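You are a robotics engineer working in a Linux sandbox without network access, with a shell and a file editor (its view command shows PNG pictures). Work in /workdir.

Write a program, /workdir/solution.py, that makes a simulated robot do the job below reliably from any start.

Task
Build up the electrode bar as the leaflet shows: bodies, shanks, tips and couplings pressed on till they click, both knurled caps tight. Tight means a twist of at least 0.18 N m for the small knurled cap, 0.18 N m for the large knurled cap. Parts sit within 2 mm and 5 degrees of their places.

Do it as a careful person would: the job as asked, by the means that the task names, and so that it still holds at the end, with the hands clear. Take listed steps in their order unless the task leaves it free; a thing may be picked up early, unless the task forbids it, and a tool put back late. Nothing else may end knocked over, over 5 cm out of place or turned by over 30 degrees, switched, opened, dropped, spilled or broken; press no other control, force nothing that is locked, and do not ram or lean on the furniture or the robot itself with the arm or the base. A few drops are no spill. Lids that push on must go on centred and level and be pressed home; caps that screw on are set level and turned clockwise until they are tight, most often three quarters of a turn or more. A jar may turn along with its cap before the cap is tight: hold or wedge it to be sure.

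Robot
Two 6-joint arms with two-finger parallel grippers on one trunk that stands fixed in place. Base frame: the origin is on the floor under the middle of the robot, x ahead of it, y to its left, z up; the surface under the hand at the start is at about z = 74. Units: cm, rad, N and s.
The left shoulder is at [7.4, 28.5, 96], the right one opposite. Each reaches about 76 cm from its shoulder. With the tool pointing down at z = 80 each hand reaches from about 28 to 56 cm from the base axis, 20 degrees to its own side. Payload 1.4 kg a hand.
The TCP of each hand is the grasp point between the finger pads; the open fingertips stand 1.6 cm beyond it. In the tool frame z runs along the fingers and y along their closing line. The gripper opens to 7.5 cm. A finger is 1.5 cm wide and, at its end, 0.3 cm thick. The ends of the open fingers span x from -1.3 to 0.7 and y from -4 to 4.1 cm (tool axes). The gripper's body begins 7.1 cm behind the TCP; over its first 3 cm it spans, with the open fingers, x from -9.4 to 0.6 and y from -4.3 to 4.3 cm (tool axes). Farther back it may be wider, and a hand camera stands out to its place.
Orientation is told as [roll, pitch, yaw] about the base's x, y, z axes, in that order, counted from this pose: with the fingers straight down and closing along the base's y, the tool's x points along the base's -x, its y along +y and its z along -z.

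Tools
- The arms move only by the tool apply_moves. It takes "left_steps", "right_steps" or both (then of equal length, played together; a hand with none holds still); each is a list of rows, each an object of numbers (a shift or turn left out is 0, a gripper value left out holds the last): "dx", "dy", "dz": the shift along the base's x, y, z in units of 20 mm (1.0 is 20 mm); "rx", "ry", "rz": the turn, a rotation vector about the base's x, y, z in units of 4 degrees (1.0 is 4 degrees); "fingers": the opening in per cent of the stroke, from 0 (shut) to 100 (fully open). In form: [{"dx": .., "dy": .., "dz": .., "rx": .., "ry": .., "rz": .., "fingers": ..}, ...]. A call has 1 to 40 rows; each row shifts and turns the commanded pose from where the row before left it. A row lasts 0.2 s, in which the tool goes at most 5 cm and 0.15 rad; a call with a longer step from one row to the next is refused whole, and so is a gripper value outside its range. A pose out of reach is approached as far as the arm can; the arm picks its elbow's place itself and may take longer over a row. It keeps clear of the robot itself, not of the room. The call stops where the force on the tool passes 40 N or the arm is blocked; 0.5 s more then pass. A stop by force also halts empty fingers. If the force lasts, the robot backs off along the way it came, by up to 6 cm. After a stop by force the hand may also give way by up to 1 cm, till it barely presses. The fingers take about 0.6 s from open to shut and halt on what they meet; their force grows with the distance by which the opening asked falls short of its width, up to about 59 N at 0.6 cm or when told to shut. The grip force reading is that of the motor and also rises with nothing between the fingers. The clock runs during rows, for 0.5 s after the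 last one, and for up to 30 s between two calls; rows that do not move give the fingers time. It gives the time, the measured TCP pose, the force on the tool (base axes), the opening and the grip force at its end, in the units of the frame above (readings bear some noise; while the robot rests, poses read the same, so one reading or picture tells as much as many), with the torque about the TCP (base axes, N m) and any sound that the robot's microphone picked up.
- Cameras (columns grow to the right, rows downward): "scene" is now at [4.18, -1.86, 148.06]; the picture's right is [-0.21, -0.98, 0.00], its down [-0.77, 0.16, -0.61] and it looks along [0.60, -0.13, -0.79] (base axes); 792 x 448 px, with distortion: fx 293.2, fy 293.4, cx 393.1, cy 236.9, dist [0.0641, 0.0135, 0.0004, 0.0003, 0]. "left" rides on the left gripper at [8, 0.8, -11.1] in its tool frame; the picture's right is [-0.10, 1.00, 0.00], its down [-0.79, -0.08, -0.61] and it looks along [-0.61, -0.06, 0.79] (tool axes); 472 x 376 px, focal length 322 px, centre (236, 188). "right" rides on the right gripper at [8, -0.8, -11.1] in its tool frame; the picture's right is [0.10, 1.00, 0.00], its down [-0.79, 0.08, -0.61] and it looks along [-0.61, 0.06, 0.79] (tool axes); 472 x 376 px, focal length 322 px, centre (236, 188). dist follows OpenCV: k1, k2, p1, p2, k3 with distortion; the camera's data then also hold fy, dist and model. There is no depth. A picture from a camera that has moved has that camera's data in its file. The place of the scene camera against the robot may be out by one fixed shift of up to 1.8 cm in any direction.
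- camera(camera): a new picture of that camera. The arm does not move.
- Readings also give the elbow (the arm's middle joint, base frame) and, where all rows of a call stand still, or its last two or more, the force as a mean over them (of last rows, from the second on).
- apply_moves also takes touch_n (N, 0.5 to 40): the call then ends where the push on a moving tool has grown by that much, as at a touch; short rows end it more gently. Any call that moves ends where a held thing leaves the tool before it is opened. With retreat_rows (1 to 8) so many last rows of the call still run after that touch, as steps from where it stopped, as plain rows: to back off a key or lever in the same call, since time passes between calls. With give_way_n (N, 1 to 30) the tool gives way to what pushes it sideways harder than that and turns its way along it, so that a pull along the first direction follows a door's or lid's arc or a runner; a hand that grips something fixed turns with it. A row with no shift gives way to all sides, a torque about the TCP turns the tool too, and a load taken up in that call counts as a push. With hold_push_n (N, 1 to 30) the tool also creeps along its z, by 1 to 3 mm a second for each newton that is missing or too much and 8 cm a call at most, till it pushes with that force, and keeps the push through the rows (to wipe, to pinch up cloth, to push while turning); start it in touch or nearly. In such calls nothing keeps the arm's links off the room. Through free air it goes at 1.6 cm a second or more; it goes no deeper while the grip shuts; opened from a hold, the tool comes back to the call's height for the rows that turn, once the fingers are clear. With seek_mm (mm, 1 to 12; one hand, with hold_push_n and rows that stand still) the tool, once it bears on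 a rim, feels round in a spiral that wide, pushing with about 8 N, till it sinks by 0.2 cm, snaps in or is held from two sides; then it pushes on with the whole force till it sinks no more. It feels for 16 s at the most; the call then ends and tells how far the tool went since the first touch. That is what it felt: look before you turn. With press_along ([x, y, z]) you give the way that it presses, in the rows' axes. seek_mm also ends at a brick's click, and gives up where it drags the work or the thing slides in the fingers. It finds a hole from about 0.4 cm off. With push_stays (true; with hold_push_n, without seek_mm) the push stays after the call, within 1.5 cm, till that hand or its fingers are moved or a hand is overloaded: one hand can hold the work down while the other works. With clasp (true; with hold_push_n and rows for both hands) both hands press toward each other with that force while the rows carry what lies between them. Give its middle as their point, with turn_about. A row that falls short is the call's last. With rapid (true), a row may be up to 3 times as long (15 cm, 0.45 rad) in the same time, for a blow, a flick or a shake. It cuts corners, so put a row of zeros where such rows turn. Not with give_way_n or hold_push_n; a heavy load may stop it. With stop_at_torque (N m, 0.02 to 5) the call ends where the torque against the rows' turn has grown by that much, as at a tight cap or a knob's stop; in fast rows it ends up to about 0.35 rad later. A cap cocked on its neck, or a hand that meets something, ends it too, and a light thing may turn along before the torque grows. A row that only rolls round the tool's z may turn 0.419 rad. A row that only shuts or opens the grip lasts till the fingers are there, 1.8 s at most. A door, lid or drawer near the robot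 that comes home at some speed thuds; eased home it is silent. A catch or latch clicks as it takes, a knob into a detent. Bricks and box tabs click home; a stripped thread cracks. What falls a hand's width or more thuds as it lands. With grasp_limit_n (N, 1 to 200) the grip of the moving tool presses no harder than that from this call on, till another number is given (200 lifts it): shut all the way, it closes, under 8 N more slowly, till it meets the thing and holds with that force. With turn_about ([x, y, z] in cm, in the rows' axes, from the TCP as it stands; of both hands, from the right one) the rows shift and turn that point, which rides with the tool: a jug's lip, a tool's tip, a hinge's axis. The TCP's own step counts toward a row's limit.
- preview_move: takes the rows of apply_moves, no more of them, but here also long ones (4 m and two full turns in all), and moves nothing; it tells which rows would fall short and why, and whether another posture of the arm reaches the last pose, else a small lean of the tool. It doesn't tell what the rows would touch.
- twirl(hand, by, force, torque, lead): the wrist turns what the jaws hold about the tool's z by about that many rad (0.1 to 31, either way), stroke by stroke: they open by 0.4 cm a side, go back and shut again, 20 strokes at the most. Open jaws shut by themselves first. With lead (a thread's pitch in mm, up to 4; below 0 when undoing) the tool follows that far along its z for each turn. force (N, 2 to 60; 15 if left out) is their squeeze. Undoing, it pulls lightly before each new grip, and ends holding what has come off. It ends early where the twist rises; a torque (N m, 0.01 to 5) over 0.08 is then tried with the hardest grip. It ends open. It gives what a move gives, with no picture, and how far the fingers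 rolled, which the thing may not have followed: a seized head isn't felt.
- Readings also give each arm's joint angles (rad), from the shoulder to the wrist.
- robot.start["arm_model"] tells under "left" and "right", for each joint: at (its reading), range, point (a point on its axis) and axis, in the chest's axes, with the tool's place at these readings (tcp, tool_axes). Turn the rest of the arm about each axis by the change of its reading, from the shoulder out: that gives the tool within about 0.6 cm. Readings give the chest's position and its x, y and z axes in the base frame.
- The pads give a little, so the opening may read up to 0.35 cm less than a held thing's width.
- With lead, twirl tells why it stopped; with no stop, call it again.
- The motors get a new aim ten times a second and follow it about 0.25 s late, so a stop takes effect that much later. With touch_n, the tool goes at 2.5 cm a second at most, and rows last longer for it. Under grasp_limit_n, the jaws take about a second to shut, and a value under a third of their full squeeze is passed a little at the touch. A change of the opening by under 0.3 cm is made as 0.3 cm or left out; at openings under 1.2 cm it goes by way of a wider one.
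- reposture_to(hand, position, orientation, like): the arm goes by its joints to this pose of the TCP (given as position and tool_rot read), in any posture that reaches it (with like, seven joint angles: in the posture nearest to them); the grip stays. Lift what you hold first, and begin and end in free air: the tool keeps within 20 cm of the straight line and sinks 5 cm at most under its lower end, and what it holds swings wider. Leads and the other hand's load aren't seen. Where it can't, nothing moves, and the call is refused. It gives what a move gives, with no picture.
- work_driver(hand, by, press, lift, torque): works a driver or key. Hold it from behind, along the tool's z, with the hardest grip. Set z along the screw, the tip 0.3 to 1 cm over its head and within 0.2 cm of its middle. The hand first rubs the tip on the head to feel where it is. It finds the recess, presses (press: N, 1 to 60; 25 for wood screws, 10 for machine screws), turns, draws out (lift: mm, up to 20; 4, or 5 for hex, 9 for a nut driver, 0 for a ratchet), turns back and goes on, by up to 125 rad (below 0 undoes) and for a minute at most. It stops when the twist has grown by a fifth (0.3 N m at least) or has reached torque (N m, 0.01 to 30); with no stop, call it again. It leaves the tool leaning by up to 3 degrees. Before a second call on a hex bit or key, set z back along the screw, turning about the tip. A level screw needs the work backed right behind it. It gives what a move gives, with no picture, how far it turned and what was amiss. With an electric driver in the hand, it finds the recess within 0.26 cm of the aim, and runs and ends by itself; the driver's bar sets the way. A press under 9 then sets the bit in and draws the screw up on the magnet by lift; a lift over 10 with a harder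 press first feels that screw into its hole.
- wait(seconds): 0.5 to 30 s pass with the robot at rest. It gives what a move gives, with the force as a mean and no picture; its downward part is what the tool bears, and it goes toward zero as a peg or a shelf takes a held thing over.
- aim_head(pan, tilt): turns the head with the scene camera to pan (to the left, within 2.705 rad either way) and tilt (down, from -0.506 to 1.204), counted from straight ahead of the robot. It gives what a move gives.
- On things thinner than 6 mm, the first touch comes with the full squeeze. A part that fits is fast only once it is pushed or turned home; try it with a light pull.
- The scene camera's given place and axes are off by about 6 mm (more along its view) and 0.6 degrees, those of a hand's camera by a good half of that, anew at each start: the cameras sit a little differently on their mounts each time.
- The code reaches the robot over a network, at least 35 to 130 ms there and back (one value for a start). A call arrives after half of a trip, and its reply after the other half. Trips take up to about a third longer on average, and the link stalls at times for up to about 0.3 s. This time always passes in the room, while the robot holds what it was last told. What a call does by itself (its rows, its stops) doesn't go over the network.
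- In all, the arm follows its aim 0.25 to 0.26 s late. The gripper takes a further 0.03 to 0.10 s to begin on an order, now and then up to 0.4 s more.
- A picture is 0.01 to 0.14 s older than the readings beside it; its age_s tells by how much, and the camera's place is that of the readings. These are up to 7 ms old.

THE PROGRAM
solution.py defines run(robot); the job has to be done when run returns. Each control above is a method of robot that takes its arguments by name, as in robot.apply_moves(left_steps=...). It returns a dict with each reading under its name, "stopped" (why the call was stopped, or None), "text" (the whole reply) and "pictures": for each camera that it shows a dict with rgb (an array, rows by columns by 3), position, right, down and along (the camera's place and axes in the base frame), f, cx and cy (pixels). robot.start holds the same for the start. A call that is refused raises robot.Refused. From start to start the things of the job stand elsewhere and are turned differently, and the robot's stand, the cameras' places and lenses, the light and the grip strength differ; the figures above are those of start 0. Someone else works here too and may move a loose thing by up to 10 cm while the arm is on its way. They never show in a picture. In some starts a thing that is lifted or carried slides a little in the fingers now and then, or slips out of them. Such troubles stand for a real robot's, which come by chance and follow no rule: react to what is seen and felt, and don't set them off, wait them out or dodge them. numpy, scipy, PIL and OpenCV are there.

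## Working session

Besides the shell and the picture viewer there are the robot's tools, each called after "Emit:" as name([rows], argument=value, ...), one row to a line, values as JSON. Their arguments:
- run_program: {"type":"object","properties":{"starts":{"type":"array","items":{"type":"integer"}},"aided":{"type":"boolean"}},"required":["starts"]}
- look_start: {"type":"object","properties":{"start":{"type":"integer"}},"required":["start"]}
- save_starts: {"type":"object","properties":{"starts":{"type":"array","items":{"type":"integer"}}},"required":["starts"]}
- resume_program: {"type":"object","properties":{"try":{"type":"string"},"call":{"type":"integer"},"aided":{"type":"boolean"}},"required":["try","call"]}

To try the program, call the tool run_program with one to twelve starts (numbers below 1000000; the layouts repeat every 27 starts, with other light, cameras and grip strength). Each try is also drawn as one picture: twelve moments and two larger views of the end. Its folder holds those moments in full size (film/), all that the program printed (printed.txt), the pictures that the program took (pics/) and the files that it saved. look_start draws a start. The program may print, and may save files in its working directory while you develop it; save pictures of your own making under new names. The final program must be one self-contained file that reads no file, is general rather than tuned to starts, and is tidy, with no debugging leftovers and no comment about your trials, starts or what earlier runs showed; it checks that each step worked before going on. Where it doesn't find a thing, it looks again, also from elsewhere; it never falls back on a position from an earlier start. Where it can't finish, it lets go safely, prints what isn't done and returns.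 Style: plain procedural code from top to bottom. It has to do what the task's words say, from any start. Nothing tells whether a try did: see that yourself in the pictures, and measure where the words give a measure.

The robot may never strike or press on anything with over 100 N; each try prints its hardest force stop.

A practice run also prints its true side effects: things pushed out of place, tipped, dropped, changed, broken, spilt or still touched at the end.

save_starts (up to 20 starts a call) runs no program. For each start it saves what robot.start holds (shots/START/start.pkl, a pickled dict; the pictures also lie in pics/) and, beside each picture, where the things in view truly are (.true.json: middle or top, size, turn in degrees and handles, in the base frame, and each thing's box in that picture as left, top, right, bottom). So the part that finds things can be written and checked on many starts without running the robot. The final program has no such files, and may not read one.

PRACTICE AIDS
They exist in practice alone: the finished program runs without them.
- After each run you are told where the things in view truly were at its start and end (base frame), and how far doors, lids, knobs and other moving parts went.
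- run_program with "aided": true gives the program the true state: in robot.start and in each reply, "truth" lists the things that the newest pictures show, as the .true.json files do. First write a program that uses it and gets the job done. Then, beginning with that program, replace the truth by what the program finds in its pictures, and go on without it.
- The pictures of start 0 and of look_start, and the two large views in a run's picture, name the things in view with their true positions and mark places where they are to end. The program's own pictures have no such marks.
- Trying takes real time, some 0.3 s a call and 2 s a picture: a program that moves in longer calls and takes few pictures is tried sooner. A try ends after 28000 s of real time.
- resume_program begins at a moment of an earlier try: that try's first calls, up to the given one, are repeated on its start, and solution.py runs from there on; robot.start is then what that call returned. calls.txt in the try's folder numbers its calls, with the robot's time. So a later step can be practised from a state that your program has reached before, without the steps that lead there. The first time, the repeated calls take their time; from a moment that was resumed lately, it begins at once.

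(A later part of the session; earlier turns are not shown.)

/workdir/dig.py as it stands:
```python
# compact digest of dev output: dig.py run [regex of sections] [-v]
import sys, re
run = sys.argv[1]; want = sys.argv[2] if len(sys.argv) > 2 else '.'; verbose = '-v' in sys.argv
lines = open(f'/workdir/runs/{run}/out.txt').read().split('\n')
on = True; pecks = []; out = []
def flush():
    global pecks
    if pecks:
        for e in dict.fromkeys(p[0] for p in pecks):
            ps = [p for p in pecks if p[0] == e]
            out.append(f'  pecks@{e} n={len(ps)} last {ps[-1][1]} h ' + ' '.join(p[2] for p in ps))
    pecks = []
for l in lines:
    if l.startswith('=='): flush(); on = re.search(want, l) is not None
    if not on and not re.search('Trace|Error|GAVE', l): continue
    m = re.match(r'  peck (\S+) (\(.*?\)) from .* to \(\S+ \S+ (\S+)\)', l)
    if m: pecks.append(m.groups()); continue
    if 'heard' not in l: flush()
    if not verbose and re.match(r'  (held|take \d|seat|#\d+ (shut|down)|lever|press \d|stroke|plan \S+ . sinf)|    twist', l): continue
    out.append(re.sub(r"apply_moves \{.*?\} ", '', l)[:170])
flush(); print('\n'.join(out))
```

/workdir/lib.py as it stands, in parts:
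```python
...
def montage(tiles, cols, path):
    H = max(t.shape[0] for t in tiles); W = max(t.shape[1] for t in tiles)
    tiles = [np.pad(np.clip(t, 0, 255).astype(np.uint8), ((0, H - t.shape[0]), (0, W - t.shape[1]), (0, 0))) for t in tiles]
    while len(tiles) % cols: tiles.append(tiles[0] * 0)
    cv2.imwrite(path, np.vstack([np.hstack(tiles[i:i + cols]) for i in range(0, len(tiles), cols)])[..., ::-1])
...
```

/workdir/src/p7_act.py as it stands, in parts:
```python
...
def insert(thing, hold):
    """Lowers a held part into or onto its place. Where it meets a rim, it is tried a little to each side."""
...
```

```bash
cd /workdir && python3 dig.py 028_start12 "large pin" -v | cut -c1-170 | head -24; python3 dig.py 028_start7 "large bush" -v | grep -v held | cut -c1-170 | head -50; grep -A4 "== large bush" runs/028_start7/out.txt | tail -1;  grep "held" runs/028_start7/out.txt | sed -n 9,14p
```

```text
left 4 (0.45 -0.22 0.34 -4.99 3.24 5.27) (-1.98 0.07 0.36) (8.50 0.89 -10.9)
right 4 (0.48 0.51 0.03 0.73 -0.05 0.57) (0.35 -0.31 0.32) (8.20 -0.49 -11.2)
bar (47.9 -5.89 74.0) (0.00 0.00 -0.37) lost []
== large pin t 462.8
  examine (56.5 -16.6 76.1) fit 0.96 seen 1.00 lead 1.00 T[-0.21 0.16 -0.03 t0/0] #346
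  plan 0.9 r s-12 l3.2 c0.4 yaw-90 -> r s-12 l3.2 c0.4 yaw120 
  take 0.95 0.62 (-0.01 -0.09 0.02) T[-0.22 0.08 -0.01 t0/0] #349
  #353 shut 0.94 err (-0.13 0.00 -0.22) 0.8deg gap 0.86
  held 0.61 (-0.04 0.02 -0.05) 0.3deg T[-0.24 0.06 -0.07 t1/0] #355
  plan 0.4 r sinf l0.0 c0.1 yaw120 -> r sinf l0.0 c0.4 yaw120 
  seat (0.07 -0.08 -0.05) (0.44 0.26)
  held 0.55 (-0.01 -0.04 0.05) 0.7deg T[-0.05 -0.08 -0.08 t1/0] #358
  pecks@1.6 n=1 last (0.07 -0.08) h 0.57
  in (0.03 -0.02 0.00) F (2.60 1.30 2.90)
  left T[-0.12 0.11 -0.02 t0/0]
  check (0.55 0.12 0.29 0.33) 1.00 (-0.00 -0.04 -0.01) T[-0.12 0.11 -0.02 t0/0] #368
  check (0.22 0.31 0.30 0.21) 1.00 (0.00 -0.02 0.00) T[-0.12 0.11 -0.02 t0/0] #371
  check (0.34 0.28 0.15 0.09) 1.00 (0.01 -0.03 0.02) T[-0.12 0.11 -0.02 t0/0] #374
  TROUBLE the large pin isn't down in its place 374
  examine (50.5 -31.0 76.9) fit 0.43 seen 0.56 lead 1.00 T[2.50 -21.82 -5.62 t0/0] #409
  examine (50.2 -31.1 76.9) fit 0.40 seen 0.55 lead 1.00 T[2.19 -21.94 -5.62 t0/0] #415
  examine (51.3 -20.8 74.8) fit 0.20 seen 0.93 lead 0.00 T[3.29 -11.55 -7.68 t90/0] #424
  review lost large pin T[-12.95 30.27 -7.68 t90/0] #428
  examine (35.1 21.1 74.8) fit 0.03 seen 0.73 lead 0.01 T[-12.95 30.27 -7.68 t90/0] #428
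left 4 (-0.19 0.85 -0.41 -4.42 -1.57 -2.66) (-1.74 0.55 0.63) (8.18 0.70 -10.8)
right 4 (-0.08 0.78 0.09 1.13 1.03 -7.59) (0.32 0.90 0.44) (8.43 -0.59 -11.7)
bar (53.1 4.16 74.0) (0.00 0.00 -0.61) lost []
== large bush t 356.4
  examine (46.9 -26.6 75.4) fit 0.97 seen 1.00 lead 1.00 T[-0.27 0.01 -0.00 t0/0] #247
  plan 2.8 r s20 l2.0 c0.1 yaw40 -> r s20 l2.0 c2.7 yaw30 
  take 1.00 1.00 (-0.07 -0.08 -0.07) T[-0.34 -0.07 -0.08 t0/0] #250
  #254 shut 1.76 err (0.01 0.05 -0.10) 0.3deg gap 1.65
  plan 5.0 r sinf l0.0 c0.1 yaw-10 -> r sinf l0.0 c0.1 yaw0 (51.0 -18.0 75.4)
  #261 down err (0.15 0.16 -0.28) 0.4deg gap 1.65
  examine (51.2 -17.9 75.4) fit 1.00 seen 1.00 lead 1.00 T[-0.21 -0.06 0.00 t0/0] #267
  plan 2.8 r s20 l2.0 c0.1 yaw60 -> r s20 l2.0 c2.7 yaw30 
  take 1.00 1.00 (-0.09 0.02 -0.02) T[-0.30 -0.04 -0.02 t0/0] #270
  #274 shut 1.76 err (0.08 0.03 -0.22) 0.3deg gap 1.65
  plan 5.0 r sinf l0.0 c0.1 yaw-70 -> r sinf l0.0 c0.1 yaw0 (51.0 -18.0 75.4)
  #282 down err (-0.08 0.04 -0.25) 0.2deg gap 1.65
  examine (50.8 -18.0 75.4) fit 1.00 seen 1.00 lead 1.00 T[-0.25 -0.02 -0.00 t0/0] #288
  plan 2.8 r s20 l2.0 c0.1 yaw-10 -> r s20 l2.0 c2.7 yaw30 
  take 1.00 1.00 (-0.03 0.06 0.04) T[-0.28 0.04 0.04 t0/0] #291
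  #296 shut 1.76 err (-0.01 0.07 -0.10) 0.1deg gap 1.68
  plan 5.0 r sinf l0.0 c0.1 yaw-70 -> r sinf l0.0 c0.1 yaw0 (51.0 -18.0 75.4)
  #303 down err (-0.17 0.01 -0.25) 0.3deg gap 1.68
  examine (50.8 -18.1 75.4) fit 1.00 seen 1.00 lead 1.00 T[-0.21 -0.06 0.00 t0/0] #309
  plan 2.8 r s20 l2.0 c0.1 yaw30 -> r s20 l2.0 c2.7 yaw30 
  take 1.00 1.00 (-0.14 0.03 -0.01) T[-0.35 -0.04 -0.01 t0/0] #313
  #317 shut 1.76 err (-0.00 0.00 -0.11) 0.2deg gap 1.68
  plan 2.9 r sinf l0.0 c0.1 yaw-70 -> r sinf l0.0 c2.9 yaw20 
  seat (0.04 0.03 0.01) (-0.09 -0.01)
  pecks@1.8 n=1 last (0.04 0.03) h 1.73
  pecks@1.8 n=1 last (-0.12 -0.03) h 1.66
  pecks@1.8 n=1 last (0.20 0.09) h 1.65
  pecks@1.8 n=1 last (-0.09 0.14) h 1.68
  pecks@1.8 n=1 last (0.01 -0.14) h 1.60
  pecks@1.8 n=1 last (0.07 0.20) h 1.69
  pecks@1.8 n=1 last (0.17 -0.08) h 1.57
  pecks@1.8 n=1 last (-0.25 0.08) h 1.69
  pecks@1.8 n=1 last (-0.15 -0.20) h 1.70
  pecks@1.8 n=1 last (0.23 0.26) h 1.68
  pecks@1.8 n=1 last (0.33 -0.03) h 1.68
  pecks@1.8 n=1 last (-0.28 -0.09) h 1.68
  pecks@1.8 n=1 last (0.36 0.14) h 1.69
  pecks@1.8 n=1 last (-0.06 0.31) h 1.75
  pecks@1.8 n=1 last (0.14 -0.25) h 1.68
  pecks@1.8 n=1 last (-0.22 0.25) h 1.65
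  pecks@1.8 n=1 last (-0.02 -0.31) h 1.72
  pecks@1.8 n=1 last (0.10 0.37) h 1.67
  pecks@1.8 n=1 last (0.30 -0.20) h 1.71
  pecks@1.8 n=1 last (-0.41 0.02) h 1.69
  pecks@1.8 n=1 last (-0.31 -0.26) h 1.73
  pecks@1.8 n=1 last (0.39 0.31) h 0.68
  #254 shut 1.76 err (0.01 0.05 -0.10) 0.3deg gap 1.65
  held 0.95 (0.14 0.04 -0.20) -0.5deg T[0.20 0.17 -0.04 t90/89] #164
  held 0.93 (0.01 0.01 0.03) 0.0deg T[0.13 0.41 0.10 t90/90] #181
  held 0.91 (-0.03 -0.01 0.03) -1.0deg T[-0.15 0.04 0.20 t1/1] #184
  held 0.84 (0.02 0.00 -0.02) 0.2deg T[-0.16 0.04 0.20 t1/2] #192
  held 0.80 (-0.09 -0.02 0.15) -0.5deg T[-0.21 -0.09 -0.08 t0/0] #231
  held 0.81 (-0.02 0.01 0.06) 0.1deg T[0.24 0.22 0.09 t0/1] #234
```

```bash
cd /workdir && awk '/== large bush/,/== small pin/' runs/028_start7/out.txt | tail -49 | cut -c1-130 | awk 'NR<18 || NR>38'; python3 - <<'EOF'
import sys; sys.path.insert(0,'/workdir')
from lib import *
import glob
fs=sorted(glob.glob('runs/028_start7/snap/*.png')); fs=[f for f in fs if 319<=int(f[-8:-4])<=490]
tiles=[cv2.imread(f)[...,::-1] for f in fs[:4]+fs[-2:]]+[cv2.imread('runs/028_start12/snap/%04d.png'%n)[...,::-1] for n in (346,349,358,368,371,374)]
montage(tiles,6,'tmp/m.png')
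EOF
```

```text
  seat (0.04 0.03 0.01) (-0.09 -0.01)
  held 0.96 (-0.00 -0.00 0.02) 0.9deg T[0.06 0.13 0.03 t1/1] #322
  peck 1.8 (0.04 0.03) from (0.01 0.04 2.37) to (0.11 0.10 1.73) F (4.20 2.40 5.00)
  held 0.81 (-0.01 -0.00 -0.00) 0.6deg T[0.03 0.17 -0.05 t0/1] #328
  peck 1.8 (-0.12 -0.03) from (0.03 -0.00 2.16) to (0.10 0.11 1.66) F (4.10 1.80 2.80)
  held 0.88 (-0.01 -0.00 0.01) 0.9deg T[0.21 0.27 0.27 t0/1] #333
  peck 1.8 (0.20 0.09) from (-0.03 0.01 2.18) to (-0.09 -0.04 1.65) F (3.90 2.90 5.20)
  held 0.92 (-0.01 -0.00 0.01) 0.7deg T[0.05 0.16 0.03 t1/1] #339
  peck 1.8 (-0.09 0.14) from (0.13 0.09 2.60) to (0.06 0.02 1.68) F (3.70 2.70 4.90)
  held 0.90 (-0.02 -0.00 0.01) 0.6deg T[0.04 0.10 -0.02 t0/2] #347
  peck 1.8 (0.01 -0.14) from (-0.26 -0.10 1.89) to (0.01 0.10 1.60) F (1.30 1.40 3.60)
  held 0.90 (-0.00 -0.01 -0.00) 0.8deg T[0.01 0.18 0.04 t1/1] #355
  peck 1.8 (0.07 0.20) from (0.10 0.12 2.61) to (-0.02 0.02 1.69) F (2.90 2.20 4.10)
  held 0.87 (-0.01 -0.00 0.00) 0.9deg T[0.05 0.10 -0.09 t0/1] #363
  peck 1.8 (0.17 -0.08) from (-0.05 -0.05 2.15) to (-0.08 -0.07 1.57) F (-0.80 -0.30 2.90)
  held 0.89 (-0.01 -0.00 0.01) 0.8deg T[0.08 0.00 -0.09 t1/1] #371
  peck 1.8 (-0.25 0.08) from (-0.02 0.04 2.33) to (-0.05 0.03 1.69) F (3.30 3.00 5.40)
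  peck 1.8 (0.30 -0.20) from (-0.00 -0.00 2.43) to (0.03 -0.02 1.71) F (6.10 4.10 4.50)
  held 0.86 (-0.01 0.00 0.01) 0.7deg T[0.03 0.17 -0.04 t0/1] #460
  peck 1.8 (-0.41 0.02) from (0.05 -0.00 2.28) to (0.04 -0.01 1.69) F (0.40 0.90 4.30)
  held 0.88 (-0.02 -0.00 0.03) 0.7deg T[0.16 0.12 0.04 t0/1] #467
  peck 1.8 (-0.31 -0.26) from (-0.16 -0.11 1.93) to (-0.06 -0.05 1.73) F (2.60 2.00 2.90)
  held 0.84 (-0.04 0.01 0.04) 0.6deg T[0.09 0.17 0.04 t1/0] #475
  peck 1.8 (0.39 0.31) from (-0.28 -0.14 1.99) to (-0.39 -0.32 0.68) F (0.70 0.60 2.90)
  in (-0.38 -0.29 0.55) F (-2.50 -1.60 5.90)
  left T[0.05 0.16 -0.00 t0/0]
  check (1.00 0.59 0.53 0.46) 1.00 (-0.00 -0.04 -0.00) T[0.05 0.16 -0.00 t0/0] #487
== small pin t 615.9
```

View /workdir/tmp/m.png

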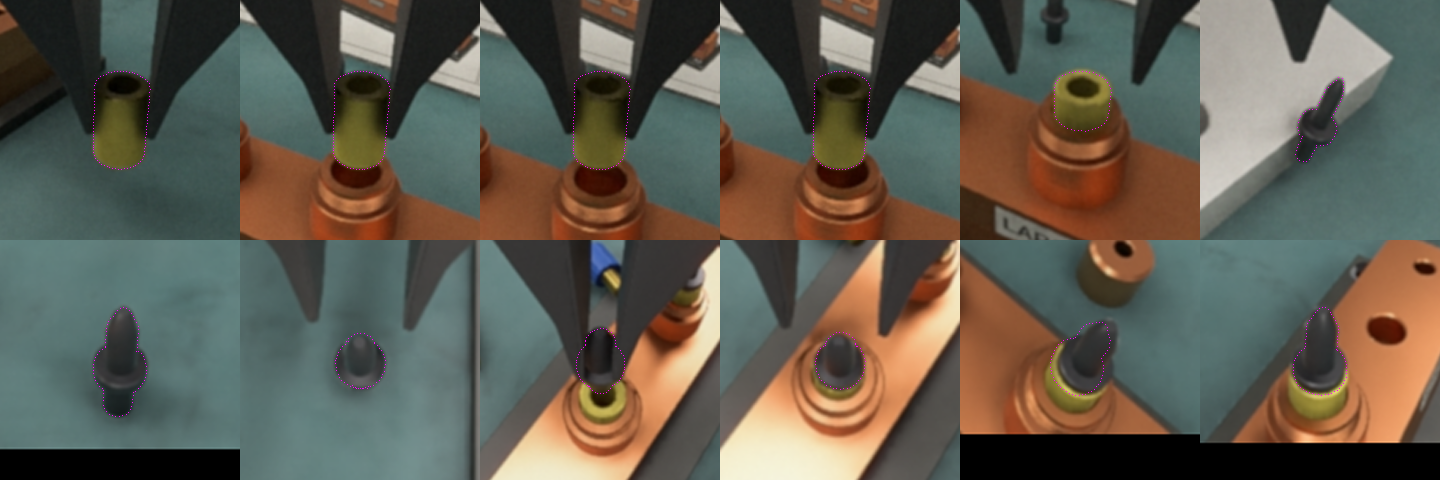

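```bash
cd /workdir; ls; wc -l src/*; cat build.sh; cat ed.py; ls runs | tail -12
```

```text
__pycache__
barfit.py
build.sh
calls.py
dev.py
dev_m.py
dev_survey.py
dev_x1.py
dig.py
ed.py
harness.py
kfit.py
kin.py
lib.py
mont.py
moved.py
pics
runs
shots
solution.py
src
start0
tmp
tr.py
vis.py
   239 src/p1_base.py
   390 src/p2_cam.py
   395 src/p3_things.py
   201 src/p4_room.py
   209 src/p5_plan.py
   187 src/p6_look.py
   414 src/p7_act.py
  2035 total
#!/bin/bash
# build.sh [devfiles]: with devfiles, the dev harness is appended; without, the lines marked #D are left out
cd /workdir
if [ -n "$1" ]; then cat src/p*.py | sed 's/^def run(robot)/def main(robot)/' > solution.py; cat "$@" harness.py >> solution.py; else cat src/p*.py | grep -v '  #D$' > solution.py; fi
python3 -c "import ast;ast.parse(open('solution.py').read())" && wc -l solution.py; python3 -m pyflakes solution.py 2>/dev/null | head
import glob, re
def _f(f):
    return glob.glob('/workdir/src/' + f + '*')[0] if f.startswith('p') else f
def sub(f, a, b):
    f = _f(f); s = open(f).read(); assert s.count(a) == 1, (f, a[:60], s.count(a)); open(f, 'w').write(s.replace(a, b))
def func(f, name, text):
    """replace a top-level function"""
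    f = _f(f); s = open(f).read()
    m = re.search(r'^def ' + name + r'\(.*?\n(?=\n\n|\Z)', s, re.S | re.M); assert m, name
    open(f, 'w').write(s[:m.start()] + text.strip('\n') + '\n' + s[m.end():])
027_start8
027_start9
028_start0
028_start11
028_start12
028_start14
028_start2
028_start4
028_start6
028_start7
029_start7
030_start11
```

```bash
cd /workdir; cat src/p1_base.py
```

```text
"""Builds up the electrode bar: bodies, bushes, pins, caps, tubes, shanks, tips and couplings.

Lengths are in cm and angles in rad. A pose is a pair (position, rotation matrix) in the base frame.
"""
from itertools import product

import cv2
import numpy as np
from scipy.spatial import ConvexHull
from scipy.spatial.transform import Rotation

# ---------------------------------------------------------------------------------------------- the robot

SIDE = {'left': 1.0, 'right': -1.0}
OTHER = {'left': 'right', 'right': 'left'}
UP = np.array([0.0, 0.0, 1.0])
TOOL_DOWN = np.diag([-1.0, 1.0, -1.0])
JOINT_LOW = np.array([-2.583, -1.535, 0.035, -1.535, 0.035, -2.059])
JOINT_HIGH = np.array([3.019, 2.059, 3.054, 1.535, 3.106, 2.059])
JOINT_PLAY = np.radians([0.13, 0.0, 0.0, 0.0, 0.06, 0.04])
JOINT_LAG = np.radians([0.14, 0.42, 0.25, 0.15, 0.28, 0.22])
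JOINT_STIFFNESS = np.array([80.0, 80.0, 80.0, 10.0, 10.0, 10.0])
UPPER_ARM, FOREARM, WRIST, FOREARM_BEND = 26.4, 25.22, 7.38, 0.2402
WRIST_TO_TCP = np.array([4.35, 0.0, 16.67])
STROKE = 7.5
TABLE = 74.0

WORLD = {}      # the robot, the bar, the furniture and the parts, as they are known now
ARM = {}        # for each hand: readings, command, calibration and what it holds


class Trouble(Exception):
    """A step didn't work; the caller may try it again."""


def unit(v):
    return v / np.maximum(np.linalg.norm(v, axis=-1, keepdims=True), 1e-9)


def turn(v):
    return Rotation.from_rotvec(v).as_matrix()


def turn_vector(m):
    return Rotation.from_matrix(m).as_rotvec()


def about(axis, angle):
    """Rotation matrices about a coordinate axis, for one angle or an array of them."""
    angle = np.asarray(angle, float)
    i, j = (axis + 1) % 3, (axis + 2) % 3
    m = np.zeros(angle.shape + (3, 3))
    m[..., axis, axis] = 1
    m[..., i, i] = m[..., j, j] = np.cos(angle)
    m[..., j, i] = np.sin(angle)
    m[..., i, j] = -np.sin(angle)
    return m


def nearest_rotation(m):
    u, _, v = np.linalg.svd(m)
    return u @ v


def axis_frame(axis):
    """A rotation whose z is the given axis."""
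    x = unit(np.cross(UP if abs(axis[2]) < 0.9 else [0, 1.0, 0], axis))
    return np.array([x, np.cross(axis, x), axis]).T


def angle_between(a, b):
    return np.arccos(np.clip(np.dot(a, b), -1, 1))


def tool_rotation(yaw, lean=0.0, roll=0.0):
    """Fingers down, turned by yaw, with the closing line tilted by roll, and leaning away from the camera's side."""
    return about(2, yaw) @ about(0, roll) @ about(1, -np.asarray(lean)) @ TOOL_DOWN


def chain(hand, q):
    """The tool's pose, and a point and the axis of each joint."""
    s = SIDE[hand]
    plane = about(2, -s * q[0])
    base = np.array([6, 30 * s, 96.0])
    shoulder = base + 2 * plane[:, 0]
    elbow = shoulder + UPPER_ARM * (plane @ about(1, q[1]))[:, 2]
    wrist = elbow + FOREARM * (plane @ about(1, q[1] + q[2] - FOREARM_BEND))[:, 2]
    link = plane @ about(1, q[1] + q[2] + q[3])
    centre = wrist + WRIST * link[:, 2]
    rot = link @ about(0, -s * (q[4] - np.pi / 2)) @ about(2, -s * q[5])
    points = np.array([base, shoulder, elbow, wrist, centre, centre])
    axes = np.array([-s * UP, plane[:, 1], plane[:, 1], plane[:, 1], -s * link[:, 0], -s * rot[:, 2]])
    return centre + rot @ WRIST_TO_TCP, rot, points, axes


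def forward(hand, q):
    return chain(hand, q)[:2]


def inverse(hand, pos, rot):
    """Joint angles for one pose or an array of poses. Out of reach, the elbow is straight."""
    s = SIDE[hand]
    d = pos - rot @ WRIST_TO_TCP - [6, 30 * s, 96.0]
    swing = np.arctan2(d[..., 1], d[..., 0])
    m = about(2, -swing) @ rot
    pitch = np.arctan2(m[..., 0, 2], m[..., 2, 2]) % (2 * np.pi)
    side = -np.arcsin(np.clip(m[..., 1, 2], -1, 1))
    m = about(0, -side) @ about(1, -pitch) @ m
    roll = np.arctan2(m[..., 1, 0], m[..., 0, 0])
    x = np.hypot(d[..., 0], d[..., 1]) - 2 - WRIST * np.sin(pitch)
    z = d[..., 2] - WRIST * np.cos(pitch)
    span = np.hypot(x, z)
    bend = np.arccos(np.clip((span ** 2 - UPPER_ARM ** 2 - FOREARM ** 2) / (2 * UPPER_ARM * FOREARM), -1, 1))
    lift = np.arctan2(x, z) - np.arctan2(FOREARM * np.sin(bend), UPPER_ARM + FOREARM * np.cos(bend))
    elbow = bend + FOREARM_BEND
    return np.stack(np.broadcast_arrays(-s * swing, lift, elbow, pitch - lift - elbow, np.pi / 2 - s * side, -s * roll), -1)


def true_chain(hand, q):
    """The chain as it truly stands at these readings."""
    pos, rot, points, axes = chain(hand, q + ARM[hand]['offset'])
    return pos + ARM[hand]['shift'], rot, points + ARM[hand]['shift'], axes


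def readings_for(hand, pos, rot):
    """The joint readings at which the tool is truly at this pose."""
    return inverse(hand, pos - ARM[hand]['shift'], rot) - ARM[hand]['offset']


def ease(hand, pos, rot):
    """How well the arm reaches a pose: below 0 not at all, from 1 on with room to spare."""
    q = readings_for(hand, pos, rot)
    room = np.minimum(q - JOINT_LOW, JOINT_HIGH - q)
    room[..., 4] -= 0.25
    room[..., 2] = np.minimum(q[..., 2] - FOREARM_BEND - 0.2, 2.85 - q[..., 2]) / 2
    eye = pos + rot @ ARM[hand]['mount'][0]
    from_trunk = np.hypot(eye[..., 0] - 6, np.maximum(np.abs(eye[..., 1]) - 30, 0)) - 10.5
    return np.minimum((room.min(-1) - 0.05) / 0.2, from_trunk / 2)


# ---------------------------------------------------------------------------------------------- moving

def note(reply):
    """Keeps the readings of a reply, and counts the fits that click home or pop loose."""
    heard = str(reply.get('heard'))
    WORLD['clicks'] += heard.count('snap') - heard.count('pop')
    WORLD['popped'] |= 'pop' in heard
    for hand, arm in ARM.items():
        if hand + '_position' not in reply:
            continue
        rot = Rotation.from_euler('xyz', reply[hand + '_tool_rot']).as_matrix() @ TOOL_DOWN
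        arm['read'] = (np.array(reply[hand + '_position'], float), rot)
        q = inverse(hand, *arm['read'])
        arm['slack'] = np.clip(arm['slack'] - (q - arm.get('q', q)), -JOINT_PLAY, JOINT_PLAY)
        arm['q'] = q
        arm['gap'] = reply[hand + '_finger_gap']
        arm['force'] = np.array(reply[hand + '_force'], float)
    return reply


def pose(hand):
    """Where the tool truly is."""
    arm = ARM[hand]
    return true_chain(hand, arm['q'] + arm['slack'])[:2]


def command_for(hand, q):
    """The command under which the soft joints come to these readings, with the weight that the hand bears."""
    pos, rot, points, axes = true_chain(hand, q)
    levers = np.cross(axes, pos + rot @ ARM[hand]['bearing'] - points)[:, 2] / 100
    return forward(hand, q + levers * ARM[hand]['weight'] / JOINT_STIFFNESS)


def straight(start, end, step):
    """The poses along a straight line."""
    spin = turn_vector(end[1] @ start[1].T)
    count = int(max(np.linalg.norm(end[0] - start[0]) / step, np.linalg.norm(spin) / 0.145)) + 1
    return [(start[0] + t * (end[0] - start[0]), turn(t * spin) @ start[1]) for t in np.arange(1, count + 1) / count]


def jointwise(hand, q0, q1):
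    """The commands along an even movement of the joints."""
    fine = [forward(hand, q0 + t * (q1 - q0)) for t in np.linspace(0, 1, 9)]
    longest = max(max(np.linalg.norm(a[0] - b[0]) / 4.2, np.linalg.norm(turn_vector(a[1] @ b[1].T)) / 0.135)
                  for a, b in zip(fine, fine[1:]))
    count = int(8 * longest) + 1
    return [command_for(hand, q0 + t * (q1 - q0)) for t in np.arange(1, count + 1) / count]


def play(hand, path, gap=None, **options):
    """Leads a hand's command along a path. After a stop the command is where the hand is."""
    arm, rows = ARM[hand], []
    for station in path:
        for pos, rot in straight(arm['command'], station, 4.8):
            step = np.r_[(pos - arm['command'][0]) / 2, np.degrees(turn_vector(rot @ arm['command'][1].T)) / 4]
            rows.append(dict(zip(('dx', 'dy', 'dz', 'rx', 'ry', 'rz'), step.tolist())))
            if gap is not None:
                rows[-1]['fingers'] = float(np.clip(100 * gap / STROKE, 0, 100))
            arm['command'] = (pos, rot)
    for first in range(0, len(rows), 40):
        reply = note(WORLD['robot'].apply_moves(**{hand + '_steps': rows[first:first + 40]}, **options))
        if reply['stopped'] or 'out of reach' in reply['text']:
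            arm['command'] = arm['read']
            break
    return reply


def must(reply):
    if reply['stopped']:
        raise Trouble(reply['stopped'])


def follow(hand, poses, gap=None, pause=0, **options):
    """Leads the tool through poses nearby, pushing each joint by as much as its friction makes it lag."""
    arm = ARM[hand]
    angles = np.array([readings_for(hand, *station) for station in poses])
    way = angles[-1] - arm['q'] - arm['slack']
    extra = arm['trim'] + (JOINT_LAG + JOINT_PLAY) * np.clip(2 * way / JOINT_LAG, -1, 1)
    path = [command_for(hand, q + extra) for q in angles]
    return play(hand, path + path[-1:] * pause, gap, **options)


def move(hand, pos, rot, gap=None, step=2.0, pause=0, **options):
    return follow(hand, straight(pose(hand), (pos, rot), step), gap, pause, **options)


def reach(hand, pos, rot, tolerance, point=np.zeros(3), step=2.0):
    """Moves to a pose nearby, and corrects till a point of the tool is there. Its height matters least."""
    arm = ARM[hand]
    for _ in range(5):
        must(move(hand, pos, rot, step=step, pause=1))
        now = pose(hand)
        if np.linalg.norm((now[0] - pos + (now[1] - rot) @ point) * [1, 1, 0.4]) < tolerance:
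            break
        arm['trim'] = np.clip(arm['trim'] + 0.5 * (readings_for(hand, pos, rot) - arm['q'] - arm['slack']), -0.02, 0.02)


def stay(hand, rows=2, gap=None, **options):
    return play(hand, [ARM[hand]['command']] * rows, gap, **options)
```

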